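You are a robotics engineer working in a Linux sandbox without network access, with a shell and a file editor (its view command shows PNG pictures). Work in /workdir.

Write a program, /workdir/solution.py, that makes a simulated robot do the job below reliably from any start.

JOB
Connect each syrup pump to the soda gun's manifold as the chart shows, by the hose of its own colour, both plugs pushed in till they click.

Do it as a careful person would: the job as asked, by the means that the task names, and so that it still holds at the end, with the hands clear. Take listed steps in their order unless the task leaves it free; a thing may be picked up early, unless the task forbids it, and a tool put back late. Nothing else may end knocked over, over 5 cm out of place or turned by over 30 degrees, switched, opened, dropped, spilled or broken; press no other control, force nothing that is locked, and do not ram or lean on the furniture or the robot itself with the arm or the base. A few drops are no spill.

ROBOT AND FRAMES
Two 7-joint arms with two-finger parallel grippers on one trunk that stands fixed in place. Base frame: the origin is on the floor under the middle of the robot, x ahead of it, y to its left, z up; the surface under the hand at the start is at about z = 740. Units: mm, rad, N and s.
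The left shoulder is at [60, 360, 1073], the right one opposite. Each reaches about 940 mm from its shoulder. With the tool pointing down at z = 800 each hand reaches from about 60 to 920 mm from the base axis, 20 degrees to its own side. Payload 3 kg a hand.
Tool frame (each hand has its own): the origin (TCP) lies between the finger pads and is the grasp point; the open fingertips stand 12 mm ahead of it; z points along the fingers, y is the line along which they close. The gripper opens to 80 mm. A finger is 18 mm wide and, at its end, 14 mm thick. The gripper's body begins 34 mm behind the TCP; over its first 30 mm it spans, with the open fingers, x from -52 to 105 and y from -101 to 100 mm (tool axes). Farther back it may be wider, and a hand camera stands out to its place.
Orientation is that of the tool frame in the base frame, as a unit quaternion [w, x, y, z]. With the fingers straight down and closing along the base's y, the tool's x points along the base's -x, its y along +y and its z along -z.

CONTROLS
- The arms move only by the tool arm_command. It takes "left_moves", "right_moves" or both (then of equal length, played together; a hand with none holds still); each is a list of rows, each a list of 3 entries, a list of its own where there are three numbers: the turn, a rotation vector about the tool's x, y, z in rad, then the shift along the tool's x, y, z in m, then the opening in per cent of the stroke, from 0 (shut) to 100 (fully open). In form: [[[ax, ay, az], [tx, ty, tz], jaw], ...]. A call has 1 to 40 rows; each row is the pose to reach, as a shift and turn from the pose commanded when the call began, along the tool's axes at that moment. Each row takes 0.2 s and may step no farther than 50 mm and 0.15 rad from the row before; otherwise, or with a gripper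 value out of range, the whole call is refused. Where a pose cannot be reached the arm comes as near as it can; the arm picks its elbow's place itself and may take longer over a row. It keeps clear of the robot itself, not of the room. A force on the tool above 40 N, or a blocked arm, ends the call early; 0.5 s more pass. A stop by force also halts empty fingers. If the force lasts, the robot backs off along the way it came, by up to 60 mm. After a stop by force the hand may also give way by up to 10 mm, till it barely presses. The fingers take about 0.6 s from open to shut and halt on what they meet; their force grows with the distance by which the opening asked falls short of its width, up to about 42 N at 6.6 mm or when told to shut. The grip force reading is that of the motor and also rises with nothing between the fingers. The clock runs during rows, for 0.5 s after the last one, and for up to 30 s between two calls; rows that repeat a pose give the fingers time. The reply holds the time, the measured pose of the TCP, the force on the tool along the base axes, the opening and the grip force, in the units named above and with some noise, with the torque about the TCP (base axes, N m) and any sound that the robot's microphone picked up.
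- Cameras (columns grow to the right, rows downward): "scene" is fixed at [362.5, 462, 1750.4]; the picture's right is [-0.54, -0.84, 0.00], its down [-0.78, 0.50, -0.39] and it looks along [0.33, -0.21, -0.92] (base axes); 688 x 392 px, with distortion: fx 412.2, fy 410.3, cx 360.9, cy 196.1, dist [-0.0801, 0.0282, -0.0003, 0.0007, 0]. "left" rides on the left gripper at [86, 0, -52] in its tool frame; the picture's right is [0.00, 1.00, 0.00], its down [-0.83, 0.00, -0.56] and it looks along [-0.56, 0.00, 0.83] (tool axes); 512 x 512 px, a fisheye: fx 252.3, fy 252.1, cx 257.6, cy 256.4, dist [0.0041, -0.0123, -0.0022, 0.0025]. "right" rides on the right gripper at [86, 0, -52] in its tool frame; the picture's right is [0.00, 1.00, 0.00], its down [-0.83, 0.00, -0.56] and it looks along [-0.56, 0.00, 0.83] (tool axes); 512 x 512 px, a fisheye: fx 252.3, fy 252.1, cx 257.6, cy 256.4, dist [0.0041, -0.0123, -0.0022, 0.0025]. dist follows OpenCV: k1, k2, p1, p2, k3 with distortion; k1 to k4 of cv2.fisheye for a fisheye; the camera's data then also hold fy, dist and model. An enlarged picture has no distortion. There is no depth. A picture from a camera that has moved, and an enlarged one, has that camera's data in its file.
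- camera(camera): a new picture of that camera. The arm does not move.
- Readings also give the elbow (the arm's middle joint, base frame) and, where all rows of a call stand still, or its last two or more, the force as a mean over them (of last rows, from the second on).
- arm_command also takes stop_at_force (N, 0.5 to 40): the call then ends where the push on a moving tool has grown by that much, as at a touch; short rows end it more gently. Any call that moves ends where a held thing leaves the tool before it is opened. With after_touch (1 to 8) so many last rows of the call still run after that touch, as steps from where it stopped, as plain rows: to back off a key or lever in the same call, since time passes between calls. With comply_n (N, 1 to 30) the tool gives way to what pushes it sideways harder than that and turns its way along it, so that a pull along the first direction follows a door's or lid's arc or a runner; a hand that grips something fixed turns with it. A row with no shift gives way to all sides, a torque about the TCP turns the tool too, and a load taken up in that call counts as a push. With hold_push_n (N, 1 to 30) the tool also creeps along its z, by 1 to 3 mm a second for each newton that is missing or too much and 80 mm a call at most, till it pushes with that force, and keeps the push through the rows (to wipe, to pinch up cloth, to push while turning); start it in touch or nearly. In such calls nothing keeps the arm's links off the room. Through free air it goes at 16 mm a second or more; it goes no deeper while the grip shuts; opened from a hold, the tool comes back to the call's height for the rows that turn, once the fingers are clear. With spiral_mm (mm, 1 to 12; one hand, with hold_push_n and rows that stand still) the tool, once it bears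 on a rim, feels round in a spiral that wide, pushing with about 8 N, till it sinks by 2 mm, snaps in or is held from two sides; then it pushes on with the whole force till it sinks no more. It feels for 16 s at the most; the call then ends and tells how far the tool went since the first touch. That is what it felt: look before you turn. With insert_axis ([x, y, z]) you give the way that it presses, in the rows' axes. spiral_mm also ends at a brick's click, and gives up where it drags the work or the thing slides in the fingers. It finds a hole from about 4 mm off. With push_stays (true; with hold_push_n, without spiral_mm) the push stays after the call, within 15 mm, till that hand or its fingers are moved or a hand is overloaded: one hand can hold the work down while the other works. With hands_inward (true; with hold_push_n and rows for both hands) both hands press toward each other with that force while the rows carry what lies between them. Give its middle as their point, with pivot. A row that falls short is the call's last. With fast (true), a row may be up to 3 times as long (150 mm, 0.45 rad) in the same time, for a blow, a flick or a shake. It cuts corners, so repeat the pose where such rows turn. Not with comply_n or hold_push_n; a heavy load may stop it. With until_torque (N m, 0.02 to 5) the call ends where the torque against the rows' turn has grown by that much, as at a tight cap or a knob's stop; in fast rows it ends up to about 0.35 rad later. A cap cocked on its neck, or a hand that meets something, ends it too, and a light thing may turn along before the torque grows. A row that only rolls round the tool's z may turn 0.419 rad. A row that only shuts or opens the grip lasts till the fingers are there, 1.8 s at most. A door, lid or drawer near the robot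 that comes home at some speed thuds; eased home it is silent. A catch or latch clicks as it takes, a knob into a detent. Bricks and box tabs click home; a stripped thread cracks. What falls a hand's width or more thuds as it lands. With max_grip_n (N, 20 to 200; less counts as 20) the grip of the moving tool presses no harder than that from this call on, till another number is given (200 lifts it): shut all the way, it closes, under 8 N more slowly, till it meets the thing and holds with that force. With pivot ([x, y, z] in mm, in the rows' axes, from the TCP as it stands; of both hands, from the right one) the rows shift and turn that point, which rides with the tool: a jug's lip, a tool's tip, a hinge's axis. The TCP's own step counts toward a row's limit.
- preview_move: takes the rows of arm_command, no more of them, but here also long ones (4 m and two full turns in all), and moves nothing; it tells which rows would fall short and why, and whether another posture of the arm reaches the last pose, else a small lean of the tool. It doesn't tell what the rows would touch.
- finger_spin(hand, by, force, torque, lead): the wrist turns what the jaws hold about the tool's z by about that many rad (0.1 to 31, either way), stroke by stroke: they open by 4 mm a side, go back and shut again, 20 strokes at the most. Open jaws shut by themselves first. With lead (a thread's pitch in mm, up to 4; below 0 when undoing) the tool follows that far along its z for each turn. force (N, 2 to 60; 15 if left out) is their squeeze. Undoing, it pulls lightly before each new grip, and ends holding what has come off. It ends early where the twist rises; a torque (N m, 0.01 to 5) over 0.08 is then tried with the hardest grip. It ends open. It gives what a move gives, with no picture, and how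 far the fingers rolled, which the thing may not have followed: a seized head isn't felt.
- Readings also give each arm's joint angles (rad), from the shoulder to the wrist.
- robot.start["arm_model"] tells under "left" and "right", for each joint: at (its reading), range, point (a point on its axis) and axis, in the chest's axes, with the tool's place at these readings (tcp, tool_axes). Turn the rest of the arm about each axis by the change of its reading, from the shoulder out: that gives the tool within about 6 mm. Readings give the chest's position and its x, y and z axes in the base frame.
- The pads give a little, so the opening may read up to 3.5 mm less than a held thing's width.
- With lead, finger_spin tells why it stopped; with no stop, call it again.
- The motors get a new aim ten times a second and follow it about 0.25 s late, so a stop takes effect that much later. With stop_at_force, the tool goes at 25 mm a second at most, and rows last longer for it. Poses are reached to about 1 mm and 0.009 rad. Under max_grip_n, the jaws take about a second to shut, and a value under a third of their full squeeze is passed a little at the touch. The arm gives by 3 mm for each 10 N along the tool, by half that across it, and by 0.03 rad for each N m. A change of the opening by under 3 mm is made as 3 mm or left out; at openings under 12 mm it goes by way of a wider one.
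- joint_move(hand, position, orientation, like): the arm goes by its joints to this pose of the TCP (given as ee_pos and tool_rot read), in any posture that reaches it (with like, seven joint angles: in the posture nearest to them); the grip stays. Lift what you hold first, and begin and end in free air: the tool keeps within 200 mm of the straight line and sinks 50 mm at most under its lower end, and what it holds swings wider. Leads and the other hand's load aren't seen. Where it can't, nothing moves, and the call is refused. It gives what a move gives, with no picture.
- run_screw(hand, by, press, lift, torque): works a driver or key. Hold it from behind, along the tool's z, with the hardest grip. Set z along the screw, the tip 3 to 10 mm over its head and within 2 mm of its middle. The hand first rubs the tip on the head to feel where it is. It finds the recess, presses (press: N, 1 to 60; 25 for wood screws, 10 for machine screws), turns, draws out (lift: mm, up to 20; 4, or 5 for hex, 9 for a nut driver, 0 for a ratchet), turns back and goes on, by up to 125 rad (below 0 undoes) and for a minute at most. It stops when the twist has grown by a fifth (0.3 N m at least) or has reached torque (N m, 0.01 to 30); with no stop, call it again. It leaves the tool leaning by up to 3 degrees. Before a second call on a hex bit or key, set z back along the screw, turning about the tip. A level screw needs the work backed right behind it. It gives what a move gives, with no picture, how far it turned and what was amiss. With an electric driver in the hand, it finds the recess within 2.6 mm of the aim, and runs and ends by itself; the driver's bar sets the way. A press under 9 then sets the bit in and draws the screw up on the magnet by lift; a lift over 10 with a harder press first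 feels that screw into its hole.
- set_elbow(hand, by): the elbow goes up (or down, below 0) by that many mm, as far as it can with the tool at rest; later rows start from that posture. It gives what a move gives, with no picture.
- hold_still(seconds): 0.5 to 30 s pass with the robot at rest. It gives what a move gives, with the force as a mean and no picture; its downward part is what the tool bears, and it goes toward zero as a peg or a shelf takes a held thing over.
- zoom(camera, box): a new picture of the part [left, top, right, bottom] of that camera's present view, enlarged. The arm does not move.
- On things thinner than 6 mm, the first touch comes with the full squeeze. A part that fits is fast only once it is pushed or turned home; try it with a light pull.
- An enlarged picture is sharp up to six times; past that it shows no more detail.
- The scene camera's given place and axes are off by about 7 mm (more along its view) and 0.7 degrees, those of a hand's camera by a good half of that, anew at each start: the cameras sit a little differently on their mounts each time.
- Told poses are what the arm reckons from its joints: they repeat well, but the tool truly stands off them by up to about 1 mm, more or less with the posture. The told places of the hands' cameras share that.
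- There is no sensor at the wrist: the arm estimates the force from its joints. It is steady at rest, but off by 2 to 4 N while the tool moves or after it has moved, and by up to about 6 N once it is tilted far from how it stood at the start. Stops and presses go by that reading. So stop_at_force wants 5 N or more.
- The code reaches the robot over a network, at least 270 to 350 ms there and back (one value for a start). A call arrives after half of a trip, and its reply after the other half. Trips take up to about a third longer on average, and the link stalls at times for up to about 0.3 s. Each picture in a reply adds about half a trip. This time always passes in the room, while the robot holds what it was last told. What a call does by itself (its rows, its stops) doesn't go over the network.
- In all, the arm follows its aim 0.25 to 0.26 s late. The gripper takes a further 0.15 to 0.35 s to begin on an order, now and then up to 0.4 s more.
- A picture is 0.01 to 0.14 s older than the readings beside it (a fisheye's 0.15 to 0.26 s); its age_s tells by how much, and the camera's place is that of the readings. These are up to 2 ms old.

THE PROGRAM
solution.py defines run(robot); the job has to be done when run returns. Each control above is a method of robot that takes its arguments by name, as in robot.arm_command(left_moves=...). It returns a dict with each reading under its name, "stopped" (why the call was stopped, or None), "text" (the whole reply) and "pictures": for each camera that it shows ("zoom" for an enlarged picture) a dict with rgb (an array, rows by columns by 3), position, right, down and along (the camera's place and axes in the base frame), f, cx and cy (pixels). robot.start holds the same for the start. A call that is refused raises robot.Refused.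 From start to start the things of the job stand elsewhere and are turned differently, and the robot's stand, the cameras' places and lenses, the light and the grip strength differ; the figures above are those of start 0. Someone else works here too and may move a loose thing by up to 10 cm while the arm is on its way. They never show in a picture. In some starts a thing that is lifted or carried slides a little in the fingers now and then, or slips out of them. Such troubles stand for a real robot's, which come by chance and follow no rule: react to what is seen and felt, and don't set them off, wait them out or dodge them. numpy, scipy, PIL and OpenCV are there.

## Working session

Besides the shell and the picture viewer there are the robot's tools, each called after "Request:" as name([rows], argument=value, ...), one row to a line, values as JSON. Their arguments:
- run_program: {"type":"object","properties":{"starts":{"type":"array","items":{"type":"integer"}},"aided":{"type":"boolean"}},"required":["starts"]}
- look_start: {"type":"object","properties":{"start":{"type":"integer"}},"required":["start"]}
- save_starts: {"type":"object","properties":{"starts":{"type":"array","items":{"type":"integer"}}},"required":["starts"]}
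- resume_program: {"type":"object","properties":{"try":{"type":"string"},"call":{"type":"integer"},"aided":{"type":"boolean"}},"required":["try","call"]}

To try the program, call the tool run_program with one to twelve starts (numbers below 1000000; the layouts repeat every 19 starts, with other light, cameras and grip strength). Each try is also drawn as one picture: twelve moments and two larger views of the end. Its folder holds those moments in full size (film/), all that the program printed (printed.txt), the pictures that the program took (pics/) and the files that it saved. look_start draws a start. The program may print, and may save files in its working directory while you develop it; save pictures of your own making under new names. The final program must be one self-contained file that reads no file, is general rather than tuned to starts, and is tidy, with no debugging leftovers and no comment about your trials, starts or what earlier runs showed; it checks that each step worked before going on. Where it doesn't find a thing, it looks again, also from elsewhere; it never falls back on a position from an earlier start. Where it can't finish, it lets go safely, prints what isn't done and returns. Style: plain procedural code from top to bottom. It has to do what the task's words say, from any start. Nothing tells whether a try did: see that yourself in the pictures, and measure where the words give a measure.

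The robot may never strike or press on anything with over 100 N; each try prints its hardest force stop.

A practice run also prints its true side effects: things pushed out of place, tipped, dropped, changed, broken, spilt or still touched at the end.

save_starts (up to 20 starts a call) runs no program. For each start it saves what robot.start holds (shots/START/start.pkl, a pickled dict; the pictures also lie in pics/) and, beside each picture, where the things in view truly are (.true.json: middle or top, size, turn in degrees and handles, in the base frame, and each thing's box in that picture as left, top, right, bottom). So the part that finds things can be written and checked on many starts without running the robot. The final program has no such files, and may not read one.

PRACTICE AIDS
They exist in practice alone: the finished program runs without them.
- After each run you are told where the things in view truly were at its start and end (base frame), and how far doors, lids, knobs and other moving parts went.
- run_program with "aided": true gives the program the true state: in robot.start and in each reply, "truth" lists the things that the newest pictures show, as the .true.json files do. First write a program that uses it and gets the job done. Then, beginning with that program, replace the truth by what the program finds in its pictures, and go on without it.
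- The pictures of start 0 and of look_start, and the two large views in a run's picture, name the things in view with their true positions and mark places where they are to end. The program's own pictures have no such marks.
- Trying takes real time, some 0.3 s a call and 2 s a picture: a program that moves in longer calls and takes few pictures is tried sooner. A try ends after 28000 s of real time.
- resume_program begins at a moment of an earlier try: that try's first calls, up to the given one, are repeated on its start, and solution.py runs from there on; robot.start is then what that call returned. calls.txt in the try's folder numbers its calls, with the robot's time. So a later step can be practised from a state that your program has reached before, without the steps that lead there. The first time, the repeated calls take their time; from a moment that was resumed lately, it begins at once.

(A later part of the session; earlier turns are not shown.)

Request:
run_program(starts=[100,101,102,103,104,105,106,107,108,110,111,112], aided=true)

```text
start 100: the program ran to its end; ended at 975 s after 420 calls; force stops 0; side effects: none; picture: runs/012_start100/film.png
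truly, at the start (base frame, mm): red hose middle [564.0, 175.0, 744.0]; red hose plug middle [564.0, 427.0, 748.0], turned -6.0 degrees; red hose plug middle [576.0, -78.0, 748.0], turned -178.0 degrees; yellow hose middle [482.0, 260.0, 744.0]; yellow hose plug middle [474.0, 513.0, 748.0], turned 2.0 degrees; yellow hose plug middle [491.0, 7.0, 748.0], turned -178.0 degrees; green hose middle [731.0, 226.0, 744.0]; green hose plug middle [718.0, 479.0, 748.0], turned 3.0 degrees; green hose plug middle [745.0, -26.0, 748.0], turned -177.0 degrees; blue hose middle [560.0, 182.0, 746.0]; blue hose plug middle [611.0, 430.0, 748.0], turned -13.0 degrees; blue hose plug middle [531.0, -69.0, 748.0], turned 177.0 degrees; white hose middle [637.0, 299.0, 744.0]; white hose plug middle [663.0, 550.0, 748.0], turned -10.0 degrees; white hose plug middle [649.0, 48.0, 748.0], turned -170.0 degrees; steel cap middle [625.0, -125.0, 752.0], turned 90.0 degrees
truly, at the end (base frame, mm): red hose middle [665.0, 342.0, 774.0]; red hose plug middle [768.0, 508.0, 790.0], turned -89.0 degrees; red hose plug middle [768.0, 175.0, 790.0], turned -91.0 degrees; yellow hose middle [647.0, 341.0, 773.0]; yellow hose plug middle [768.0, 464.0, 790.0], turned -90.0 degrees; yellow hose plug middle [768.0, 215.0, 790.0], turned -90.0 degrees; green hose middle [665.0, 259.0, 765.0]; green hose plug middle [768.0, 420.0, 790.0], turned -90.0 degrees; green hose plug middle [768.0, 95.0, 790.0], turned -91.0 degrees; blue hose middle [661.0, 216.0, 773.0]; blue hose plug middle [768.0, 376.0, 790.0], turned -89.0 degrees; blue hose plug middle [768.0, 55.0, 790.0], turned -91.0 degrees; white hose middle [642.0, 232.0, 763.0]; white hose plug middle [768.0, 332.0, 790.0], turned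 -90.0 degrees; white hose plug middle [768.0, 135.0, 790.0], turned -90.0 degrees; soda gun middle [912.0, 219.0, 757.0], turned -90.0 degrees
All five hoses are connected.

start 101: the program ran to its end; ended at 1045 s after 468 calls; force stops 0; side effects: none; picture: runs/012_start101/film.png
truly, at the start (base frame, mm): red hose middle [537.0, 195.0, 744.0]; red hose plug middle [537.0, 448.0, 748.0], turned 0.0 degrees; red hose plug middle [537.0, -58.0, 748.0], turned -180.0 degrees; yellow hose middle [393.0, 183.0, 744.0]; yellow hose plug middle [409.0, 436.0, 748.0], turned -4.0 degrees; yellow hose plug middle [377.0, -69.0, 748.0], turned 176.0 degrees; green hose middle [650.0, 188.0, 744.0]; green hose plug middle [643.0, 441.0, 748.0], turned 2.0 degrees; green hose plug middle [658.0, -65.0, 748.0], turned -178.0 degrees; blue hose middle [438.0, 170.0, 744.0]; blue hose plug middle [452.0, 423.0, 748.0], turned -3.0 degrees; blue hose plug middle [424.0, -82.0, 748.0], turned 177.0 degrees; white hose middle [490.0, 254.0, 744.0]; white hose plug middle [494.0, 507.0, 748.0], turned -1.0 degrees; white hose plug middle [486.0, 2.0, 748.0], turned 179.0 degrees; steel cap middle [525.0, -175.0, 752.0], turned 90.0 degrees
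truly, at the end (base frame, mm): red hose middle [566.0, 292.0, 769.0]; red hose plug middle [668.0, 458.0, 790.0], turned -89.0 degrees; red hose plug middle [668.0, 125.0, 790.0], turned -91.0 degrees; yellow hose middle [547.0, 291.0, 770.0]; yellow hose plug middle [668.0, 414.0, 790.0], turned -91.0 degrees; yellow hose plug middle [668.0, 165.0, 789.0], turned -90.0 degrees; green hose middle [565.0, 207.0, 765.0]; green hose plug middle [668.0, 370.0, 790.0], turned -89.0 degrees; green hose plug middle [668.0, 45.0, 790.0], turned -91.0 degrees; blue hose middle [562.0, 166.0, 774.0]; blue hose plug middle [668.0, 326.0, 790.0], turned -90.0 degrees; blue hose plug middle [668.0, 5.0, 790.0], turned -90.0 degrees; white hose middle [542.0, 182.0, 764.0]; white hose plug middle [668.0, 282.0, 790.0], turned -90.0 degrees; white hose plug middle [668.0, 85.0, 789.0], turned -89.0 degrees; red napkin middle [593.0, -462.0, 765.0], its own corners [[586.0, -488.0, 744.0], [658.0, -539.0, 749.0], [610.0, -518.0, 754.0], [541.0, -385.0, 774.0]], 18% lying open
All five hoses are connected.

start 102: the program ran to its end; ended at 1123 s after 526 calls; force stops 0; side effects: none; picture: runs/012_start102/film.png
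truly, at the start (base frame, mm): red hose middle [590.0, 321.0, 744.0]; red hose plug middle [591.0, 574.0, 748.0], turned 0.0 degrees; red hose plug middle [589.0, 68.0, 748.0], turned 180.0 degrees; yellow hose middle [446.0, 265.0, 744.0]; yellow hose plug middle [442.0, 518.0, 748.0], turned 2.0 degrees; yellow hose plug middle [442.0, 12.0, 748.0], turned 178.0 degrees; green hose middle [664.0, 286.0, 744.0]; green hose plug middle [667.0, 539.0, 748.0], turned -1.0 degrees; green hose plug middle [662.0, 33.0, 748.0], turned 179.0 degrees; blue hose middle [471.0, 358.0, 744.0]; blue hose plug middle [455.0, 610.0, 748.0], turned 3.0 degrees; blue hose plug middle [487.0, 105.0, 748.0], turned -177.0 degrees; white hose middle [539.0, 340.0, 744.0]; white hose plug middle [532.0, 593.0, 748.0], turned 2.0 degrees; white hose plug middle [546.0, 87.0, 748.0], turned -178.0 degrees; steel cube middle [452.0, -85.0, 752.0], turned -94.0 degrees
truly, at the end (base frame, mm): red hose middle [616.0, 392.0, 767.0]; red hose plug middle [717.0, 558.0, 790.0], turned -88.0 degrees; red hose plug middle [718.0, 226.0, 790.0], turned -91.0 degrees; yellow hose middle [485.0, 315.0, 747.0]; yellow hose plug middle [326.0, 373.0, 597.0], turned 55.0 degrees; yellow hose plug middle [718.0, 265.0, 790.0], turned -90.0 degrees; green hose middle [613.0, 308.0, 770.0]; green hose plug middle [718.0, 470.0, 790.0], turned -89.0 degrees; green hose plug middle [718.0, 145.0, 790.0], turned -90.0 degrees; blue hose middle [611.0, 267.0, 775.0]; blue hose plug middle [718.0, 426.0, 790.0], turned -90.0 degrees; blue hose plug middle [718.0, 105.0, 790.0], turned -90.0 degrees; white hose middle [592.0, 282.0, 765.0]; white hose plug middle [718.0, 382.0, 790.0], turned -90.0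 degrees; white hose plug middle [718.0, 185.0, 790.0], turned -90.0 degrees; strainer top middle [660.0, -75.0, 767.0], turned 90.0 degrees
Not connected: yellow hose at its pump end

start 103: the program ran to its end; ended at 1043 s after 495 calls; force stops 0; side effects: none; picture: runs/012_start103/film.png
truly, at the start (base frame, mm): red hose middle [539.0, 230.0, 744.0]; red hose plug middle [549.0, 483.0, 748.0], turned -2.0 degrees; red hose plug middle [529.0, -23.0, 748.0], turned 178.0 degrees; yellow hose middle [406.0, 158.0, 744.0]; yellow hose plug middle [417.0, 410.0, 748.0], turned -2.0 degrees; yellow hose plug middle [395.0, -95.0, 748.0], turned 178.0 degrees; green hose middle [618.0, 244.0, 744.0]; green hose plug middle [625.0, 497.0, 748.0], turned -2.0 degrees; green hose plug middle [610.0, -9.0, 748.0], turned 178.0 degrees; blue hose middle [463.0, 131.0, 744.0]; blue hose plug middle [466.0, 384.0, 748.0], turned 0.0 degrees; blue hose plug middle [461.0, -122.0, 748.0], turned 180.0 degrees; white hose middle [494.0, 238.0, 744.0]; white hose plug middle [510.0, 491.0, 748.0], turned -4.0 degrees; white hose plug middle [477.0, -14.0, 748.0], turned 176.0 degrees; steel cap middle [525.0, -175.0, 752.0], turned 90.0 degrees
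truly, at the end (base frame, mm): red hose middle [566.0, 293.0, 769.0]; red hose plug middle [668.0, 458.0, 790.0], turned -89.0 degrees; red hose plug middle [668.0, 126.0, 790.0], turned -92.0 degrees; yellow hose middle [547.0, 290.0, 770.0]; yellow hose plug middle [668.0, 414.0, 790.0], turned -90.0 degrees; yellow hose plug middle [668.0, 165.0, 790.0], turned -90.0 degrees; green hose middle [565.0, 209.0, 764.0]; green hose plug middle [668.0, 370.0, 790.0], turned -90.0 degrees; green hose plug middle [668.0, 46.0, 789.0], turned -91.0 degrees; blue hose middle [562.0, 167.0, 774.0]; blue hose plug middle [668.0, 326.0, 790.0], turned -90.0 degrees; blue hose plug middle [668.0, 5.0, 790.0], turned -90.0 degrees; white hose middle [542.0, 182.0, 764.0]; white hose plug middle [668.0, 282.0, 790.0], turned -90.0 degrees; white hose plug middle [668.0, 85.0, 790.0], turned -90.0 degrees; red napkin middle [593.0, -461.0, 765.0], its own corners [[586.0, -488.0, 744.0], [658.0, -539.0, 749.0], [610.0, -518.0, 754.0], [541.0, -385.0, 774.0]], 18% lying open
All five hoses are connected.

start 104: the program ran to its end; ended at 1058 s after 485 calls; force stops 0; side effects: none; picture: runs/012_start104/film.png
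truly, at the start (base frame, mm): red hose middle [419.0, 236.0, 744.0]; red hose plug middle [472.0, 484.0, 748.0], turned -12.0 degrees; red hose plug middle [366.0, -11.0, 748.0], turned 170.0 degrees; yellow hose middle [347.0, 334.0, 744.0]; yellow hose plug middle [350.0, 588.0, 748.0], turned -1.0 degrees; yellow hose plug middle [344.0, 82.0, 748.0], turned 179.0 degrees; green hose middle [544.0, 247.0, 744.0]; green hose plug middle [583.0, 496.0, 748.0], turned -1.0 degrees; green hose plug middle [491.0, 1.0, 748.0], turned 171.0 degrees; blue hose middle [406.0, 341.0, 746.0]; blue hose plug middle [405.0, 593.0, 748.0], turned -2.0 degrees; blue hose plug middle [445.0, 93.0, 749.0], turned -162.0 degrees; white hose middle [526.0, 356.0, 746.0]; white hose plug middle [490.0, 604.0, 749.0], turned 2.0 degrees; white hose plug middle [616.0, 123.0, 749.0], turned -149.0 degrees; steel cap middle [475.0, -75.0, 752.0], turned 90.0 degrees
truly, at the end (base frame, mm): red hose middle [519.0, 392.0, 777.0]; red hose plug middle [618.0, 558.0, 790.0], turned -89.0 degrees; red hose plug middle [618.0, 226.0, 790.0], turned -91.0 degrees; yellow hose middle [497.0, 392.0, 776.0]; yellow hose plug middle [618.0, 514.0, 790.0], turned -90.0 degrees; yellow hose plug middle [618.0, 265.0, 790.0], turned -90.0 degrees; green hose middle [514.0, 308.0, 765.0]; green hose plug middle [618.0, 470.0, 790.0], turned -89.0 degrees; green hose plug middle [618.0, 146.0, 790.0], turned -91.0 degrees; blue hose middle [522.0, 270.0, 776.0]; blue hose plug middle [618.0, 426.0, 790.0], turned -90.0 degrees; blue hose plug middle [618.0, 105.0, 790.0], turned -90.0 degrees; white hose middle [492.0, 283.0, 763.0]; white hose plug middle [618.0, 382.0, 790.0], turned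 -90.0 degrees; white hose plug middle [618.0, 185.0, 790.0], turned -89.0 degrees; red napkin middle [543.0, -361.0, 765.0], its own corners [[536.0, -388.0, 744.0], [608.0, -439.0, 749.0], [560.0, -418.0, 754.0], [491.0, -285.0, 774.0]], 18% lying open
All five hoses are connected.

start 105: the program ran to its end; ended at 1294 s after 579 calls; force stops 0; side effects: none; picture: runs/012_start105/film.png
truly, at the start (base frame, mm): red hose middle [629.0, 154.0, 744.0]; red hose plug middle [592.0, 404.0, 748.0], turned 8.0 degrees; red hose plug middle [681.0, -94.0, 748.0], turned -167.0 degrees; yellow hose middle [460.0, 233.0, 744.0]; yellow hose plug middle [454.0, 486.0, 748.0], turned 1.0 degrees; yellow hose plug middle [466.0, -20.0, 748.0], turned -179.0 degrees; green hose middle [652.0, 255.0, 745.0]; green hose plug middle [659.0, 508.0, 748.0], turned 0.0 degrees; green hose plug middle [638.0, 2.0, 749.0], turned 177.0 degrees; blue hose middle [495.0, 147.0, 744.0]; blue hose plug middle [514.0, 399.0, 748.0], turned -4.0 degrees; blue hose plug middle [476.0, -106.0, 748.0], turned 176.0 degrees; white hose middle [550.0, 200.0, 744.0]; white hose plug middle [554.0, 453.0, 748.0], turned -1.0 degrees; white hose plug middle [547.0, -53.0, 748.0], turned 179.0 degrees; steel cube middle [452.0, -185.0, 752.0], turned -94.0 degrees
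truly, at the end (base frame, mm): red hose middle [617.0, 290.0, 766.0]; red hose plug middle [718.0, 457.0, 790.0], turned -91.0 degrees; red hose plug middle [718.0, 125.0, 790.0], turned 110.0 degrees; yellow hose middle [597.0, 289.0, 772.0]; yellow hose plug middle [718.0, 414.0, 790.0], turned -91.0 degrees; yellow hose plug middle [718.0, 165.0, 790.0], turned -90.0 degrees; green hose middle [613.0, 209.0, 767.0]; green hose plug middle [718.0, 370.0, 790.0], turned -89.0 degrees; green hose plug middle [718.0, 46.0, 790.0], turned -91.0 degrees; blue hose middle [611.0, 166.0, 774.0]; blue hose plug middle [718.0, 326.0, 790.0], turned -89.0 degrees; blue hose plug middle [718.0, 5.0, 790.0], turned -91.0 degrees; white hose middle [592.0, 183.0, 765.0]; white hose plug middle [718.0, 282.0, 790.0], turned -91.0 degrees; white hose plug middle [718.0, 85.0, 790.0], turned -90.0 degrees; soda gun middle [862.0, 169.0, 757.0], turned -90.0 degrees
All five hoses are connected.

start 106: the program ran to its end; ended at 1238 s after 543 calls; force stops 0; side effects: none; picture: runs/012_start106/film.png
truly, at the start (base frame, mm): red hose middle [542.0, 289.0, 744.0]; red hose plug middle [551.0, 542.0, 748.0], turned -2.0 degrees; red hose plug middle [533.0, 36.0, 748.0], turned 178.0 degrees; yellow hose middle [387.0, 276.0, 744.0]; yellow hose plug middle [372.0, 529.0, 748.0], turned 4.0 degrees; yellow hose plug middle [403.0, 24.0, 748.0], turned -176.0 degrees; green hose middle [559.0, 205.0, 744.0]; green hose plug middle [568.0, 458.0, 748.0], turned -2.0 degrees; green hose plug middle [551.0, -48.0, 748.0], turned 178.0 degrees; blue hose middle [460.0, 180.0, 744.0]; blue hose plug middle [451.0, 433.0, 748.0], turned 2.0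 degrees; blue hose plug middle [470.0, -73.0, 748.0], turned -178.0 degrees; white hose middle [480.0, 309.0, 744.0]; white hose plug middle [468.0, 562.0, 748.0], turned 3.0 degrees; white hose plug middle [491.0, 56.0, 748.0], turned -177.0 degrees; steel cap middle [525.0, -125.0, 752.0], turned 90.0 degrees
truly, at the end (base frame, mm): red hose middle [567.0, 342.0, 766.0]; red hose plug middle [668.0, 508.0, 790.0], turned -89.0 degrees; red hose plug middle [668.0, 175.0, 790.0], turned -91.0 degrees; yellow hose middle [549.0, 340.0, 764.0]; yellow hose plug middle [668.0, 464.0, 790.0], turned -90.0 degrees; yellow hose plug middle [668.0, 215.0, 790.0], turned -90.0 degrees; green hose middle [566.0, 258.0, 763.0]; green hose plug middle [668.0, 420.0, 790.0], turned -90.0 degrees; green hose plug middle [668.0, 95.0, 790.0], turned -91.0 degrees; blue hose middle [561.0, 215.0, 772.0]; blue hose plug middle [668.0, 376.0, 790.0], turned -90.0 degrees; blue hose plug middle [668.0, 55.0, 790.0], turned -91.0 degrees; white hose middle [542.0, 233.0, 765.0]; white hose plug middle [668.0, 332.0, 790.0], turned -91.0 degrees; white hose plug middle [668.0, 135.0, 790.0], turned -90.0 degrees; steel cap middle [525.0, -125.0, 752.0], turned 90.0 degrees
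All five hoses are connected.

start 107: the program ran to its end; ended at 1447 s after 679 calls; force stops 0; side effects: none; picture: runs/012_start107/film.png
truly, at the start (base frame, mm): red hose middle [693.0, 249.0, 744.0]; red hose plug middle [742.0, 498.0, 748.0], turned -11.0 degrees; red hose plug middle [647.0, 0.0, 748.0], turned 172.0 degrees; yellow hose middle [487.0, 173.0, 744.0]; yellow hose plug middle [497.0, 426.0, 748.0], turned -2.0 degrees; yellow hose plug middle [477.0, -80.0, 748.0], turned 178.0 degrees; green hose middle [708.0, 314.0, 749.0]; green hose plug middle [661.0, 561.0, 749.0], turned -164.0 degrees; green hose plug middle [707.0, 63.0, 748.0], turned -6.0 degrees; blue hose middle [532.0, 193.0, 744.0]; blue hose plug middle [530.0, 446.0, 748.0], turned 0.0 degrees; blue hose plug middle [533.0, -60.0, 748.0], turned -180.0 degrees; white hose middle [587.0, 217.0, 744.0]; white hose plug middle [589.0, 470.0, 748.0], turned 0.0 degrees; white hose plug middle [585.0, -36.0, 748.0], turned 180.0 degrees; steel cap middle [625.0, -125.0, 752.0], turned 90.0 degrees
truly, at the end (base frame, mm): red hose middle [664.0, 333.0, 770.0]; red hose plug middle [768.0, 507.0, 790.0], turned -88.0 degrees; red hose plug middle [768.0, 176.0, 790.0], turned -92.0 degrees; yellow hose middle [660.0, 331.0, 763.0]; yellow hose plug middle [768.0, 464.0, 790.0], turned -90.0 degrees; yellow hose plug middle [768.0, 215.0, 790.0], turned -90.0 degrees; green hose middle [604.0, 277.0, 763.0]; green hose plug middle [768.0, 420.0, 790.0], turned 92.0 degrees; green hose plug middle [415.0, 148.0, 731.0], turned -71.0 degrees; blue hose middle [666.0, 213.0, 770.0]; blue hose plug middle [768.0, 376.0, 790.0], turned -90.0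 degrees; blue hose plug middle [768.0, 55.0, 790.0], turned -91.0 degrees; white hose middle [650.0, 259.0, 770.0]; white hose plug middle [768.0, 332.0, 790.0], turned -90.0 degrees; white hose plug middle [768.0, 135.0, 790.0], turned -90.0 degrees; steel cube middle [502.0, -135.0, 752.0], turned -94.0 degrees
Not connected: green hose at its manifold end

start 108: the program ran to its end; ended at 1310 s after 610 calls; force stops 0; side effects: yellow line a on the floor; yellow line b on the floor; picture: runs/012_start108/film.png
truly, at the start (base frame, mm): red hose middle [641.0, 223.0, 744.0]; red hose plug middle [644.0, 476.0, 748.0], turned 4.0 degrees; red hose plug middle [634.0, -29.0, 748.0], turned -177.0 degrees; yellow hose middle [495.0, 149.0, 744.0]; yellow hose plug middle [497.0, 402.0, 748.0], turned 0.0 degrees; yellow hose plug middle [494.0, -104.0, 748.0], turned 180.0 degrees; green hose middle [713.0, 207.0, 744.0]; green hose plug middle [682.0, 458.0, 748.0], turned 7.0 degrees; green hose plug middle [745.0, -44.0, 748.0], turned -173.0 degrees; blue hose middle [522.0, 236.0, 744.0]; blue hose plug middle [508.0, 489.0, 748.0], turned 3.0 degrees; blue hose plug middle [535.0, -17.0, 748.0], turned -177.0 degrees; white hose middle [638.0, 182.0, 746.0]; white hose plug middle [577.0, 428.0, 748.0], turned 15.0 degrees; white hose plug middle [704.0, -61.0, 748.0], turned -162.0 degrees; steel cube middle [502.0, -185.0, 752.0], turned -94.0 degrees
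truly, at the end (base frame, mm): red hose middle [665.0, 292.0, 774.0]; red hose plug middle [768.0, 458.0, 790.0], turned -89.0 degrees; red hose plug middle [768.0, 125.0, 790.0], turned -91.0 degrees; yellow hose middle [539.0, 396.0, 5.0]; yellow hose plug middle [397.0, 281.0, 10.0], turned -83.0 degrees; yellow hose plug middle [433.0, 537.0, 9.0], turned -110.0 degrees; green hose middle [664.0, 208.0, 766.0]; green hose plug middle [768.0, 370.0, 790.0], turned -89.0 degrees; green hose plug middle [768.0, 45.0, 790.0], turned -90.0 degrees; blue hose middle [660.0, 167.0, 776.0]; blue hose plug middle [768.0, 326.0, 790.0], turned -90.0 degrees; blue hose plug middle [768.0, 6.0, 790.0], turned -92.0 degrees; white hose middle [642.0, 183.0, 764.0]; white hose plug middle [768.0, 282.0, 790.0], turned -91.0 degrees; white hose plug middle [768.0, 85.0, 790.0], turned -90.0 degrees; strainer top middle [710.0, -175.0, 767.0], turned 90.0 degrees
Not connected: yellow hose at its pump end, yellow hose at its manifold end

start 110: the program ran to its end; ended at 2072 s after 934 calls; force stops 14, the hardest at 59 N; side effects: none; picture: runs/012_start110/film.png
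truly, at the start (base frame, mm): red hose middle [634.0, 133.0, 747.0]; red hose plug middle [703.0, 374.0, 749.0], turned 170.0 degrees; red hose plug middle [531.0, -98.0, 749.0], turned -26.0 degrees; yellow hose middle [436.0, 145.0, 744.0]; yellow hose plug middle [446.0, 398.0, 748.0], turned -2.0 degrees; yellow hose plug middle [426.0, -108.0, 748.0], turned 178.0 degrees; green hose middle [603.0, 175.0, 745.0]; green hose plug middle [599.0, 427.0, 750.0], turned 179.0 degrees; green hose plug middle [624.0, -77.0, 750.0], turned 7.0 degrees; blue hose middle [498.0, 212.0, 744.0]; blue hose plug middle [510.0, 465.0, 748.0], turned -3.0 degrees; blue hose plug middle [487.0, -41.0, 748.0], turned 177.0 degrees; white hose middle [545.0, 232.0, 744.0]; white hose plug middle [555.0, 485.0, 748.0], turned -2.0 degrees; white hose plug middle [535.0, -21.0, 748.0], turned 178.0 degrees; steel cube middle [452.0, -185.0, 752.0], turned -94.0 degrees
truly, at the end (base frame, mm): red hose middle [529.0, 250.0, 757.0]; red hose plug middle [478.0, 446.0, 752.0], turned 172.0 degrees; red hose plug middle [718.0, 125.0, 789.0], turned 87.0 degrees; yellow hose middle [602.0, 293.0, 774.0]; yellow hose plug middle [718.0, 414.0, 790.0], turned -91.0 degrees; yellow hose plug middle [718.0, 165.0, 790.0], turned -90.0 degrees; green hose middle [610.0, 212.0, 779.0]; green hose plug middle [718.0, 369.0, 790.0], turned -79.0 degrees; green hose plug middle [718.0, 46.0, 790.0], turned -119.0 degrees; blue hose middle [611.0, 165.0, 772.0]; blue hose plug middle [718.0, 326.0, 790.0], turned -89.0 degrees; blue hose plug middle [718.0, 5.0, 790.0], turned -91.0 degrees; white hose middle [593.0, 183.0, 771.0]; white hose plug middle [718.0, 282.0, 790.0], turned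 -91.0 degrees; white hose plug middle [718.0, 85.0, 790.0], turned -90.0 degrees; red napkin middle [643.0, -462.0, 765.0], its own corners [[636.0, -488.0, 744.0], [708.0, -539.0, 749.0], [660.0, -518.0, 754.0], [591.0, -385.0, 774.0]], 18% lying open
Not connected: red hose at its pump end

start 111: the program ran to its end; ended at 859 s after 377 calls; force stops 0; side effects: none; picture: runs/012_start111/film.png
truly, at the start (base frame, mm): red hose middle [545.0, 323.0, 744.0]; red hose plug middle [538.0, 576.0, 748.0], turned 1.0 degrees; red hose plug middle [532.0, 72.0, 748.0], turned 172.0 degrees; yellow hose middle [384.0, 298.0, 744.0]; yellow hose plug middle [386.0, 551.0, 748.0], turned 0.0 degrees; yellow hose plug middle [383.0, 45.0, 748.0], turned 180.0 degrees; green hose middle [645.0, 279.0, 744.0]; green hose plug middle [619.0, 530.0, 748.0], turned 6.0 degrees; green hose plug middle [671.0, 27.0, 748.0], turned -174.0 degrees; blue hose middle [436.0, 222.0, 744.0]; blue hose plug middle [449.0, 475.0, 748.0], turned -3.0 degrees; blue hose plug middle [424.0, -30.0, 748.0], turned 177.0 degrees; white hose middle [528.0, 254.0, 746.0]; white hose plug middle [586.0, 500.0, 749.0], turned -18.0 degrees; white hose plug middle [490.0, 4.0, 748.0], turned 173.0 degrees; cobbler shaker middle [705.0, -75.0, 790.0], turned 90.0 degrees
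truly, at the end (base frame, mm): red hose middle [566.0, 392.0, 770.0]; red hose plug middle [668.0, 558.0, 790.0], turned -89.0 degrees; red hose plug middle [668.0, 225.0, 790.0], turned -91.0 degrees; yellow hose middle [547.0, 389.0, 771.0]; yellow hose plug middle [668.0, 514.0, 790.0], turned -90.0 degrees; yellow hose plug middle [668.0, 265.0, 790.0], turned -91.0 degrees; green hose middle [565.0, 308.0, 764.0]; green hose plug middle [668.0, 470.0, 790.0], turned -89.0 degrees; green hose plug middle [668.0, 145.0, 790.0], turned -91.0 degrees; blue hose middle [561.0, 266.0, 774.0]; blue hose plug middle [668.0, 426.0, 790.0], turned -90.0 degrees; blue hose plug middle [668.0, 105.0, 790.0], turned -91.0 degrees; white hose middle [542.0, 284.0, 764.0]; white hose plug middle [668.0, 382.0, 790.0], turned -91.0 degrees; white hose plug middle [668.0, 185.0, 790.0], turned -90.0 degrees; strainer top middle [610.0, -75.0, 767.0], turned 90.0 degrees
All five hoses are connected.

start 112: the program ran to its end; ended at 995 s after 443 calls; force stops 0; side effects: yellow line a on the floor; yellow line b on the floor; picture: runs/012_start112/film.png
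truly, at the start (base frame, mm): red hose middle [594.0, 252.0, 744.0]; red hose plug middle [600.0, 505.0, 748.0], turned -1.0 degrees; red hose plug middle [588.0, -1.0, 748.0], turned 179.0 degrees; yellow hose middle [452.0, 270.0, 744.0]; yellow hose plug middle [466.0, 522.0, 748.0], turned -3.0 degrees; yellow hose plug middle [437.0, 17.0, 748.0], turned 177.0 degrees; green hose middle [642.0, 241.0, 744.0]; green hose plug middle [655.0, 494.0, 748.0], turned -3.0 degrees; green hose plug middle [629.0, -12.0, 748.0], turned 177.0 degrees; blue hose middle [491.0, 197.0, 744.0]; blue hose plug middle [504.0, 450.0, 748.0], turned -3.0 degrees; blue hose plug middle [479.0, -55.0, 748.0], turned 177.0 degrees; white hose middle [529.0, 287.0, 744.0]; white hose plug middle [533.0, 540.0, 748.0], turned -1.0 degrees; white hose plug middle [524.0, 34.0, 748.0], turned 179.0 degrees; steel cap middle [575.0, -125.0, 752.0], turned 90.0 degrees
truly, at the end (base frame, mm): red hose middle [615.0, 342.0, 770.0]; red hose plug middle [718.0, 508.0, 790.0], turned -89.0 degrees; red hose plug middle [718.0, 176.0, 790.0], turned -91.0 degrees; yellow hose middle [362.0, 538.0, 4.0]; yellow hose plug middle [120.0, 522.0, 8.0], turned 107.0 degrees; green hose middle [614.0, 259.0, 765.0]; green hose plug middle [718.0, 420.0, 790.0], turned -89.0 degrees; green hose plug middle [718.0, 96.0, 790.0], turned -91.0 degrees; blue hose middle [611.0, 216.0, 775.0]; blue hose plug middle [718.0, 376.0, 790.0], turned -90.0 degrees; blue hose plug middle [718.0, 55.0, 790.0], turned -90.0 degrees; white hose middle [592.0, 232.0, 765.0]; white hose plug middle [718.0, 332.0, 790.0], turned -90.0 degrees; white hose plug middle [718.0, 135.0, 790.0], turned -90.0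 degrees; soda gun middle [862.0, 219.0, 757.0], turned -90.0 degrees; strainer top middle [660.0, -125.0, 767.0], turned 90.0 degrees
Not connected: yellow hose at its pump end, yellow hose at its manifold end
```

```bash
cd /workdir; cat > sl2.sh <<'E'
#!/bin/bash
# steps with only the plugs that changed
python3 - "$@" <<'P'
import re,sys
run=sys.argv[1]; lo=int(sys.argv[2]) if len(sys.argv)>2 else 0; hi=int(sys.argv[3]) if len(sys.argv)>3 else 99
prev={};step=0;line='';first=True
for l in open(f'/workdir/runs/{run}/log.txt'):
    l=l.rstrip()
    if l.startswith('SCENE'):
        cur={m[0]:tuple(map(int,m[1:])) for m in re.findall(r'([a-z]\d)\((-?\d+),(-?\d+),(-?\d+),',l)}
        full=first and step>=lo
        ch=[f"{k}{v}".replace(' ','') for k,v in cur.items() if full or k not in prev or max(abs(a-b) for a,b in zip(v,prev[k]))>4]+[f'-{k}' for k in prev if k not in cur]
        if full: first=False
        if ch: line+=' > '+' '.join(ch)
        prev=cur
    elif l.startswith('STEP'):
        if lo<=step<=hi: print(line)
        step=int(l.split()[1]); line=re.sub(r'\.0\b|, (?=\S)',lambda m:'' if m.group()[0]=='.' else ',',re.sub(r',[01]\.\d\d\)',')',l[5:])).replace("'",'').replace(' []','')
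    elif 'FAILED' in l: line+=' FAILED'
    elif 'offset None' in l: line+=' nogrip'
    elif 'push False' in l: line+=' nopush'
    elif re.search('leant|its limit|blocked|left the|heard: (?!snap)',l): line+=' !'+re.search(r'^\s+(\d+)',l).group(1)+':'+re.search('leant|limit at \d+|blocked|left the|heard: \w+',l).group()
if lo<=step<=hi: print(line)
P
E
chmod +x sl2.sh; for r in 112 108 102; do echo == $r; ./sl2.sh 012_start$r 2>&1 | cut -c1-260; done
```

```text
== 112
<stdin>:19: SyntaxWarning: invalid escape sequence '\d'
 > r0(130,502,89) r1(140,0,-91) y0(263,520,86) y1(292,18,-94) g0(74,491,87) g1(99,-11,-91) b0(225,447,88) b1(250,-53,-94) w0(197,537,89) w1(205,35,-90)
1 shift r0(130,502,88) [[0,0,0,0],r0(170,502,99)] > r0(169,503,100)
2 shift r1(141,4,-91) [[0,0,0,0],r1(170,-16,-98)] > r0(164,482,94) r1(169,-18,-95)
3 rake g0(74,491,86) [[670,445,756.7],[618.6,445,756.7]] > g0(127,490,98)
4 shift g1(99,-10,-92) [[0,0,0,0],g1(130,-50,-99)] > g0(119,449,94) g1(128,-51,-96)
5 connect g0(119,449,94) > g1(137,19,-74) -g0
6 slide r0(164,482,94) [[571.8,393,753.8],[0.7,80,0]] > r0(169,561,98) r1(166,61,-92) g1(143,56,-72)
7 slide r1(166,61,-92) [[575,209,753.8],[0.3,-48,-0]] > r0(162,513,95) r1(168,13,-96) g1(148,21,-77)
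8 slide r1(168,13,-96) [[584.6,193,753.8],[-0.5,-38,-0]] > r0(155,475,92) r1(177,-24,-100) g1(154,17,-75)
9 shift r1(177,-24,-100) [[0,0,0,0],r1(194,-24,-104)] > r1(192,-25,-103) g1(157,23,-80)
10 slide r0(154,472,93) [[579,401,753.8],[7.5,99.7,0]] > r0(146,571,92) r1(177,70,-95) g1(157,50,-79)
11 connect r0(146,571,92) > r1(200,102,-93) g1(171,59,-75) w0(199,519,90) w1(225,18,-98) -r0
12 connect g1(171,59,-75) > r1(199,110,-94) -g1
13 shift r1(199,110,-94) [[0,0,0,6.5],r1(176,110,-87)] > r1(174,108,-87)
14 connect r1(174,108,-87) > -r1
15 shift w1(225,19,-98) [[0,0,0,6.5],w1(208,19,-93)] > w1(206,18,-93)
16 connect w1(206,18,-93) > w0(200,524,84) -w1
17 connect w0(200,524,84) > -w0
18 connect b1(249,-52,-95) > b0(231,433,90) -b1
19 connect b0(231,433,90) > -b0
20 connect y0(263,519,86) FAILED !395:heard: thud > -y0 -y1
== 108
<stdin>:19: SyntaxWarning: invalid escape sequence '\d'
 > r0(135,473,94) r1(146,-28,-87) y0(283,400,89) y1(287,-103,-91) g0(97,455,97) g1(35,-43,-83) b0(271,486,93) b1(245,-15,-87) w0(202,425,105) w1(76,-60,-72)
1 shift r1(145,-28,-86) [[0,0,0,0],r1(210,-68,-100)] > r0(134,426,87) r1(210,-68,-100) w0(201,423,99)
2 shift r0(134,426,87) [[0,0,0,0],r0(194,486,101)] > r0(194,486,100) r1(195,-11,-99)
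3 shift r1(195,-11,-99) [[0,0,0,0],r1(210,-71,-100)] > r0(182,427,92) r1(209,-72,-99)
4 shift w1(77,-61,-71) [[-12,0,7,0],w1(170,-101,-94)] nogrip FAILED
5 rake w1(77,-60,-69) [[702,-18,755.7],[619.9,-18,755.7]] > w0(206,432,98) w1(170,-67,-95)
6 shift g0(97,455,96) [[0,-12,0,4.7],g0(130,455,105)] > g0(132,455,104) g1(36,-36,-85)
7 shift g1(36,-36,-85) [[-12,0,7,0],g1(130,-36,-109)] nogrip FAILED
8 rake g1(36,-37,-83) [[743.6,74,755.7],[662.4,74,755.7]] > g0(131,460,101) g1(113,-38,-82)
9 shift g1(113,-38,-82) [[0,0,0,0],g1(130,-98,-86)] > g0(125,403,88) g1(130,-98,-86)
10 connect g1(130,-98,-86) FAILED
11 connect g0(121,402,87) > g1(137,-32,-75) -g0
12 shift g1(137,-32,-75) [[-12,0,-7,4.6],g1(164,-17,-81)] > g1(162,-19,-79)
13 shift g1(162,-19,-79) [[0,0,0,0],g1(180,-19,-84)] > r1(214,-73,-99) g1(181,-15,-82) w1(157,-67,-87)
14 shift r1(214,-73,-99) [[0,0,0,0],r1(229,-73,-103)] > r1(229,-74,-101) g1(194,-18,-86)
15 shift r1(229,-74,-101) [[0,0,0,0],r1(246,-74,-105)] > r1(244,-75,-104) g1(202,-18,-87)
16 shift g1(202,-18,-87) [[-12,0,0,5.6],g1(196,-33,-85)] > g1(196,-30,-88)
17 connect g1(196,-30,-88) > -g1
18 slide r1(244,-75,-103) [[564.6,54,752.8],[-4.9,-37.7,-0]] > r0(178,383,86) r1(252,-112,-106)
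19 connect w1(157,-67,-87) > w0(205,461,80) -w1
20 connect w0(205,461,80) FAILED
21 shift w0(205,462,81) [[0,0,0,0],w0(220,462,85)] > w0(220,462,85)
22 connect w0(220,462,85) > -w0
23 connect r0(178,382,87) > r1(238,79,-91) b0(273,508,93) b1(236,11,-77) -r0
24 shift r1(238,79,-91) [[0,0,0,6.5],r1(216,79,-85)] > r1(217,80,-86)
25 shift r1(217,80,-86) [[0,0,0,0],r1(200,80,-82)] > r1(202,80,-83)
26 connect r1(202,80,-83) > -r1
27 connect b0(273,509,93) > b1(242,-49,-92) -b0
28 connect b1(242,-49,-92) > -b1
29 connect y0(283,399,89) FAILED !561:heard: thud > -y0 -y1
== 102
<stdin>:19: SyntaxWarning: invalid escape sequence '\d'
 > r0(139,573,90) r1(140,71,-90) y0(289,517,92) y1(289,14,-91) g0(63,538,90) g1(68,36,-90) b0(275,608,94) b1(243,108,-88) w0(198,592,91) w1(184,90,-89)
1 shift w1(184,90,-88) [[0,0,0,0],w1(210,50,-95)] > w0(195,554,89) w1(210,52,-92)
2 shift r0(139,573,91) [[0,0,0,0],r0(170,573,99)] > r0(169,574,97)
3 shift r1(140,74,-91) [[0,0,0,0],r1(170,14,-97)] > r0(163,515,94) r1(170,14,-97)
4 rake g0(63,537,89) [[683,490,756.3],[622.2,490,756.3]] > g0(129,535,101)
5 shift g1(68,39,-91) [[0,0,0,0],g1(206,-21,-118)] > g0(116,467,88) g1(206,-22,-114)
6 connect g0(116,467,88) > g1(194,53,-93) w0(196,582,91) w1(210,81,-88) -g0
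7 slide w0(196,582,91) [[532,464,753.4],[0.8,30,0]] > g1(190,69,-92) w0(204,614,94) w1(210,112,-93)
8 shift g1(190,69,-92) [[0,0,0,6.5],g1(224,54,-100)] > r1(177,15,-97) g1(225,90,-93) w1(197,112,-87)
9 connect r0(163,516,92) > r1(168,162,-82) -r0
10 connect r1(168,162,-82) FAILED > g1(225,102,-90)
11 connect y1(288,15,-92) > -y0 -y1
12 connect b0(274,608,92) FAILED > b1(254,108,-89)
13 connect w0(204,614,94) > g1(239,79,-106) w1(196,3,-82) -w0
14 shift r1(169,164,-81) [[0,0,0,0],r1(168,149,-82)] > r1(169,152,-85)
15 connect r1(169,152,-85) > g1(232,84,-102) w1(200,10,-83) -r1
16 connect w1(199,9,-81) > g1(201,101,-93) b1(263,108,-92) -w1
17 connect g1(201,101,-93) > -g1
18 connect b1(263,107,-91) > b0(284,467,101) -b1
19 connect b0(285,467,101) > -b0
```

```bash
cd /workdir && sed -i "s/re.search('leant|limit at/re.search(r'leant|limit at/" sl2.sh && cat > st.sh <<'E'
#!/bin/bash
# calls of one step
awk -v s="STEP $2 " 'index($0,s)==1{p=1} p{print} p&&/=> /{exit}' runs/$1/log.txt | sed -E 's/ \| \[.*//; s/stopped in (row [0-9]+): touch/\1/; s/the left tool went since the first touch/went/' | cut -c1-${3:-250}
E
chmod +x st.sh; ./st.sh 012_start112 20; ./st.sh 012_start108 29; ./st.sh 012_start108 10;  ./st.sh 012_start108 20; ./st.sh 012_start102 10; ./st.sh 012_start102 11 | head -12; ./st.sh 012_start102 12
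```

```text
STEP 20 connect y0(263,519,86,0.92) []
   378 joint  t 864.4 [468.1, 420.6, 930.7] F [0.6, -1.0, -3.3] o 79.7 elb 147 
   379 arm_c  t 866.4 [467.0, 515.3, 836.3] F [1.1, -0.3, -1.9] o 24.8 elb 218 
   hover y0(263,516,86,0.89) [-0.9, -3.0, 0.0]
   381 arm_c [12] t 870.3 [467.3, 513.1, 776.1] F [1.9, -0.2, -0.4] o 24.8 elb 235 
   382 arm_c [8] t 873.0 [467.8, 512.6, 756.5] F [1.0, -0.7, -1.7] o 24.8 elb 249 
   383 arm_c  t 874.7 [467.8, 512.6, 756.5] F [1.2, -0.5, -1.8] o 15.7 elb 249 
   offset [-0.8, 0.0, 7.9]
   384 arm_c  t 880.4 [688.5, 464.3, 796.7] F [1.2, 1.0, -2.5] o 15.7 elb 394 
   386 arm_c [10] t 883.4 [696.7, 463.9, 796.9] F [3.0, -1.4, -4.4] o 15.7 elb 393 ['row 7']
   387 arm_c [6] t 901.2 [704.9, 464.9, 799.6] F [-5.6, -5.3, -10.8] o 15.7 elb 394 ['went: [5.5, 0.8, 2.6]']
   388 arm_c  t 906.3 [470.0, 512.8, 844.3] F [1.3, -0.8, -2.9] o 15.7 elb 221 
   389 arm_c  t 907.4 [468.2, 512.7, 843.1] F [1.1, -1.6, -2.6] o 15.7 elb 218 
   390 arm_c  t 909.1 [468.3, 515.8, 780.3] F [0.3, -1.1, -1.7] o 15.7 elb 242 
   391 arm_c [12] t 910.2 [467.8, 516.0, 777.6] F [-0.7, -1.4, -1.7] o 15.7 elb 245 
   392 arm_c [8] t 913.1 [468.0, 515.7, 756.8] F [-0.6, 0.3, 0.3] o 15.7 elb 254 
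   393 arm_c  t 915.1 [467.9, 515.6, 756.8] F [-0.8, 0.4, -1.4] o 23.0 elb 254 
   394 arm_c  t 916.9 [466.8, 514.4, 825.7] F [1.5, -0.7, -1.4] o 25.6 elb 223 
  => FAILED
STEP 29 connect y0(283,399,89,0.92) []
   544 joint  t 1186.6 [496.8, 370.1, 929.8] F [-0.5, 1.1, -0.7] o 79.6 elb 147 
   545 arm_c  t 1188.7 [495.9, 395.7, 835.8] F [-0.1, 0.9, 0.8] o 24.8 elb 155 
   hover y0(282,399,88,0.91) [0.5, 0.2, 0.0]
   547 arm_c [12] t 1192.5 [497.1, 396.0, 774.6] F [0.7, 0.6, -1.1] o 24.8 elb 156 
   548 arm_c [8] t 1195.0 [497.3, 395.5, 755.7] F [0.1, 0.8, -0.4] o 24.8 elb 160 
   549 arm_c  t 1196.6 [497.3, 395.5, 755.7] F [0.1, 0.7, -0.4] o 15.6 elb 160 
   offset [-0.9, 0.0, 8.1]
   550 arm_c  t 1202.1 [736.5, 413.1, 796.5] F [0.1, 1.2, -0.1] o 15.6 elb 355 
   552 arm_c [10] t 1204.9 [749.1, 413.8, 797.2] F [-0.7, 3.1, -1.0] o 15.6 elb 349 ['row 8']
   553 arm_c [6] t 1222.3 [756.6, 414.1, 797.5] F [-11.4, 3.3, 0.6] o 15.6 elb 360 ['went: [5.7, 0.6, 0.6]']
   554 arm_c  t 1227.0 [501.3, 396.3, 841.1] F [0.7, 1.4, -1.0] o 15.6 elb 164 
   555 arm_c  t 1228.0 [496.4, 395.8, 841.8] F [-0.3, 0.9, -2.0] o 15.6 elb 160 
   556 arm_c  t 1229.6 [496.8, 395.1, 780.3] F [0.1, 1.3, -0.5] o 15.6 elb 160 
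   557 arm_c [12] t 1230.6 [496.4, 394.7, 775.7] F [1.3, 1.7, -0.2] o 15.6 elb 160 
   558 arm_c [8] t 1233.4 [496.4, 395.1, 756.0] F [0.5, 1.3, 0.5] o 15.6 elb 163 
   559 arm_c  t 1235.0 [496.4, 395.2, 756.1] F [0.6, 1.0, 0.6] o 24.8 elb 163 
   560 arm_c  t 1236.3 [496.1, 395.0, 826.1] F [-1.0, 2.2, -1.7] o 24.8 elb 160 
  => FAILED
STEP 10 connect g1(130,-98,-86,0.85) []
   186 arm_c  t 364.1 [669.9, 370.2, 954.4] F [1.3, 1.4, -0.3] o 79.9 elb 305 
   187 joint  t 367.0 [649.2, -94.4, 930.2] F [-0.8, 0.6, -0.2] o 79.9 elb 223 
   188 arm_c  t 368.6 [649.0, -95.0, 835.1] F [-0.2, 1.1, -0.9] o 25.2 elb 209 
   hover g1(130,-98,-86,0.84) [-0.5, -0.3, 0.0]
   190 arm_c [12] t 372.3 [647.9, -95.3, 775.4] F [0.2, 0.3, -2.1] o 25.2 elb 201 
   191 arm_c [8] t 375.1 [648.9, -94.4, 755.0] F [-2.3, 1.7, -1.0] o 25.2 elb 201 
   192 arm_c  t 376.7 [648.9, -94.4, 755.0] F [-2.3, 1.7, -0.9] o 15.6 elb 201 
   offset [-1.5, -0.0, 7.6]
   193 arm_c  t 382.1 [737.1, 43.7, 796.4] F [0.9, 1.2, -1.0] o 15.6 elb 151 
   195 arm_c [10] t 385.8 [756.4, 45.3, 796.6] F [1.2, 4.8, -2.0] o 15.6 elb 156 ['row 12']
   196 arm_c [6] t 403.2 [757.9, 46.0, 796.7] F [-6.6, 0.5, 1.0] o 15.6 elb 163 ['went: [1.6, 0.9, -0.1]']
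   197 arm_c  t 408.2 [651.3, -92.8, 841.7] F [0.4, 2.2, -0.7] o 15.6 elb 218 
   198 arm_c  t 409.4 [648.7, -94.6, 841.4] F [0.4, 1.5, -1.5] o 15.6 elb 216 
   199 arm_c  t 411.0 [649.5, -94.5, 780.2] F [-1.3, 2.2, -0.1] o 15.6 elb 208 
   200 arm_c [12] t 412.0 [648.7, -94.0, 774.6] F [-2.1, 1.5, -0.3] o 15.6 elb 208 
   201 arm_c [8] t 414.6 [649.0, -94.2, 755.8] F [-1.2, 1.1, -1.6] o 15.6 elb 204 
   202 arm_c  t 416.2 [649.0, -94.2, 755.9] F [-1.3, 1.1, -1.5] o 24.8 elb 204 
   203 arm_c  t 417.4 [649.0, -94.0, 824.9] F [-0.7, 1.6, -1.1] o 24.8 elb 215 
  => FAILED
STEP 20 connect w0(205,461,80,0.90) []
   372 joint  t 779.3 [573.6, 370.0, 930.1] F [0.4, 1.2, -2.6] o 79.9 elb 186 
   373 arm_c  t 781.0 [573.9, 458.3, 834.9] F [0.7, 1.8, -0.3] o 25.2 elb 215 
   hover w0(205,460,79,0.89) [-0.4, -1.7, 0.0]
   375 arm_c [12] t 784.8 [572.9, 456.0, 775.0] F [0.8, 0.5, -0.4] o 25.2 elb 217 
   376 arm_c [8] t 787.4 [573.2, 455.7, 755.5] F [-0.9, 0.9, -0.5] o 25.2 elb 220 
   377 arm_c  t 789.2 [573.2, 455.6, 755.6] F [-0.9, 0.8, -0.4] o 16.0 elb 220 
   offset [-1.3, 0.0, 8.2]
   378 arm_c  t 794.6 [736.5, 281.3, 797.1] F [-0.8, 1.9, -2.0] o 16.0 elb 292 
   380 arm_c [10] t 798.2 [754.3, 281.8, 796.8] F [0.8, 1.4, -1.0] o 16.0 elb 292 ['row 12']
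   381 arm_c [6] t 815.6 [755.4, 282.1, 797.0] F [-6.0, 1.2, -0.4] o 15.6 elb 293 ['went: [1.2, 0.2, 0.0]']
   382 arm_c  t 820.2 [574.9, 455.5, 842.0] F [-1.7, 0.7, -1.7] o 15.6 elb 221 
   383 arm_c  t 821.2 [573.6, 456.4, 841.8] F [-0.8, -0.1, -2.9] o 15.6 elb 221 
   384 arm_c  t 822.8 [572.9, 457.8, 780.4] F [0.3, 1.6, -0.8] o 15.6 elb 225 
   385 arm_c [12] t 823.8 [573.5, 456.2, 775.6] F [-0.1, 1.8, 0.8] o 15.6 elb 223 
   386 arm_c [8] t 826.6 [573.9, 457.7, 755.9] F [-1.0, 1.7, -0.9] o 15.6 elb 227 
   387 arm_c  t 828.0 [573.9, 457.6, 756.0] F [-1.0, 1.8, -0.8] o 24.8 elb 227 
   388 arm_c  t 829.2 [573.5, 458.1, 825.3] F [0.0, 0.9, -0.3] o 24.8 elb 223 
  => FAILED
STEP 10 connect r1(168,162,-82,0.86) []
   201 joint  t 424.5 [561.2, 165.7, 930.5] F [0.0, -0.8, 0.9] o 79.7 elb 236 
   202 arm_c  t 426.7 [561.7, 166.5, 835.5] F [1.5, -1.3, 1.2] o 24.8 elb 181 
   hover r1(168,162,-82,0.91) [-0.1, -0.2, 0.0]
   204 arm_c [12] t 430.4 [561.3, 165.6, 775.4] F [-1.3, -3.2, 3.5] o 24.8 elb 157 
   205 arm_c [8] t 433.1 [561.4, 165.3, 756.3] F [1.4, -3.7, 2.8] o 24.8 elb 152 
   206 arm_c  t 434.7 [561.5, 165.3, 756.7] F [0.5, -2.0, 1.4] o 15.5 elb 152 
   offset [-0.4, -0.0, 8.4]
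   207 arm_c  t 439.9 [687.8, 226.0, 797.2] F [-1.1, -2.5, 0.7] o 15.5 elb 120 
   209 arm_c [10] t 443.9 [707.3, 225.9, 798.1] F [2.0, -1.9, -0.5] o 15.5 elb 124 ['row 13']
   210 arm_c [6] t 461.3 [708.8, 225.5, 799.3] F [-10.5, -1.9, 0.3] o 15.5 elb 133 ['went: [1.3, -0.3, 1.1]']
   211 arm_c  t 465.9 [563.7, 165.0, 843.1] F [0.0, -1.2, 1.3] o 15.5 elb 205 
   212 arm_c  t 466.9 [560.9, 164.3, 842.9] F [1.5, -1.0, 0.1] o 15.5 elb 205 
   213 arm_c  t 468.5 [561.8, 165.6, 780.8] F [-0.1, -2.9, 2.9] o 15.5 elb 178 
   214 arm_c [12] t 469.6 [561.7, 165.4, 776.5] F [-0.1, -2.5, 3.5] o 15.5 elb 177 
   215 arm_c [8] t 472.2 [561.3, 165.9, 759.0] F [-0.5, 0.3, 6.7] o 15.5 elb 172 
   216 arm_c  t 474.2 [561.3, 166.0, 759.0] F [1.3, -1.2, 2.1] o 25.7 elb 172 
   217 arm_c  t 475.4 [560.9, 165.7, 827.5] F [1.9, -1.8, 0.1] o 25.7 elb 202 
  => FAILED
STEP 11 connect y1(288,15,-92,0.84) []
   224 joint  t 492.2 [449.7, 18.6, 930.3] F [-1.0, -3.6, 0.1] o 80.0 elb 235 
   225 arm_c  t 493.8 [442.3, 17.8, 835.3] F [0.7, -1.2, 2.0] o 25.1 elb 157 
   hover y1(288,14,-92,0.79) [-0.1, -0.2, 0.0]
   227 arm_c [12] t 497.5 [442.2, 17.3, 776.2] F [1.9, -0.2, 3.4] o 25.1 elb 120 
   228 arm_c [8] t 500.3 [442.7, 17.7, 756.0] F [-0.5, -2.7, 3.6] o 25.1 elb 110 
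   229 arm_c  t 502.0 [442.7, 17.8, 755.9] F [0.5, -3.6, 3.0] o 15.5 elb 110 
   offset [-0.8, -0.0, 7.7]
   230 arm_c  t 507.7 [687.5, 267.2, 796.8] F [-1.2, -2.7, 0.1] o 15.5 elb 123 
   232 arm_c [10] t 510.9 [701.3, 265.4, 797.9] F [1.2, -4.2, 3.2] o 15.5 elb 126 ['row 9']
   233 arm_c [6] t 520.0 [708.2, 264.7, 798.6] F [-0.7, -2.1, 0.2] o 15.5 elb 129 ['went: [5.0, -0.8, 0.7]', 'stopped in row 2: it sank and bears again, or is held from two sides']
   234 arm_c [28] t 522.5 [712.7, 264.7, 798.8] F [-5.0, -2.6, 0.8] o 15.5 elb 131 ['heard: snap', 'row 8']
STEP 12 connect b0(274,608,92,0.90) []
   253 joint  t 559.6 [456.7, 472.2, 930.2] F [1.5, -1.8, 1.5] o 80.0 elb 146 
   254 arm_c  t 561.7 [455.8, 604.2, 835.9] F [0.8, -1.4, 1.0] o 25.4 elb 260 
   hover b0(274,608,93,0.91) [0.0, 0.0, 0.0]
   256 arm_c [12] t 565.5 [456.5, 603.3, 775.7] F [-1.0, -1.0, 2.3] o 25.4 elb 287 
   257 arm_c [8] t 568.1 [456.5, 604.5, 755.5] F [0.6, -3.2, -0.3] o 25.4 elb 297 
   258 arm_c  t 569.7 [456.5, 604.3, 755.6] F [0.7, -3.3, -0.3] o 15.5 elb 297 
   offset [-0.8, -0.0, 7.4]
   259 arm_c  t 576.0 [687.7, 426.6, 797.6] F [-1.4, -1.5, 1.1] o 15.5 elb 369 
   261 arm_c [10] t 580.0 [707.0, 426.2, 797.1] F [1.3, -0.7, 0.5] o 15.5 elb 366 ['row 13']
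   262 arm_c [6] t 597.4 [708.2, 426.3, 798.3] F [-6.0, -0.5, -4.4] o 15.5 elb 363 ['went: [1.0, -0.2, 1.1]']
   263 arm_c  t 603.2 [459.5, 604.3, 846.0] F [-1.3, -2.0, 0.9] o 15.5 elb 262 
   264 arm_c  t 604.2 [456.5, 604.7, 842.6] F [0.7, -1.3, 1.1] o 15.5 elb 262 
   265 arm_c  t 605.8 [456.7, 603.9, 780.4] F [-0.4, -1.1, -0.4] o 15.5 elb 293 
   266 arm_c [12] t 606.9 [456.9, 604.1, 775.5] F [0.4, -2.1, 2.6] o 15.5 elb 296 
   267 arm_c [8] t 609.5 [455.9, 604.4, 756.3] F [-0.2, -2.6, 2.7] o 15.5 elb 306 
   268 arm_c  t 611.1 [456.0, 604.4, 755.2] F [0.7, -2.9, 2.6] o 25.7 elb 306 
   269 arm_c  t 612.4 [456.6, 604.3, 825.6] F [0.6, -2.6, 0.6] o 25.7 elb 273 
  => FAILED
```

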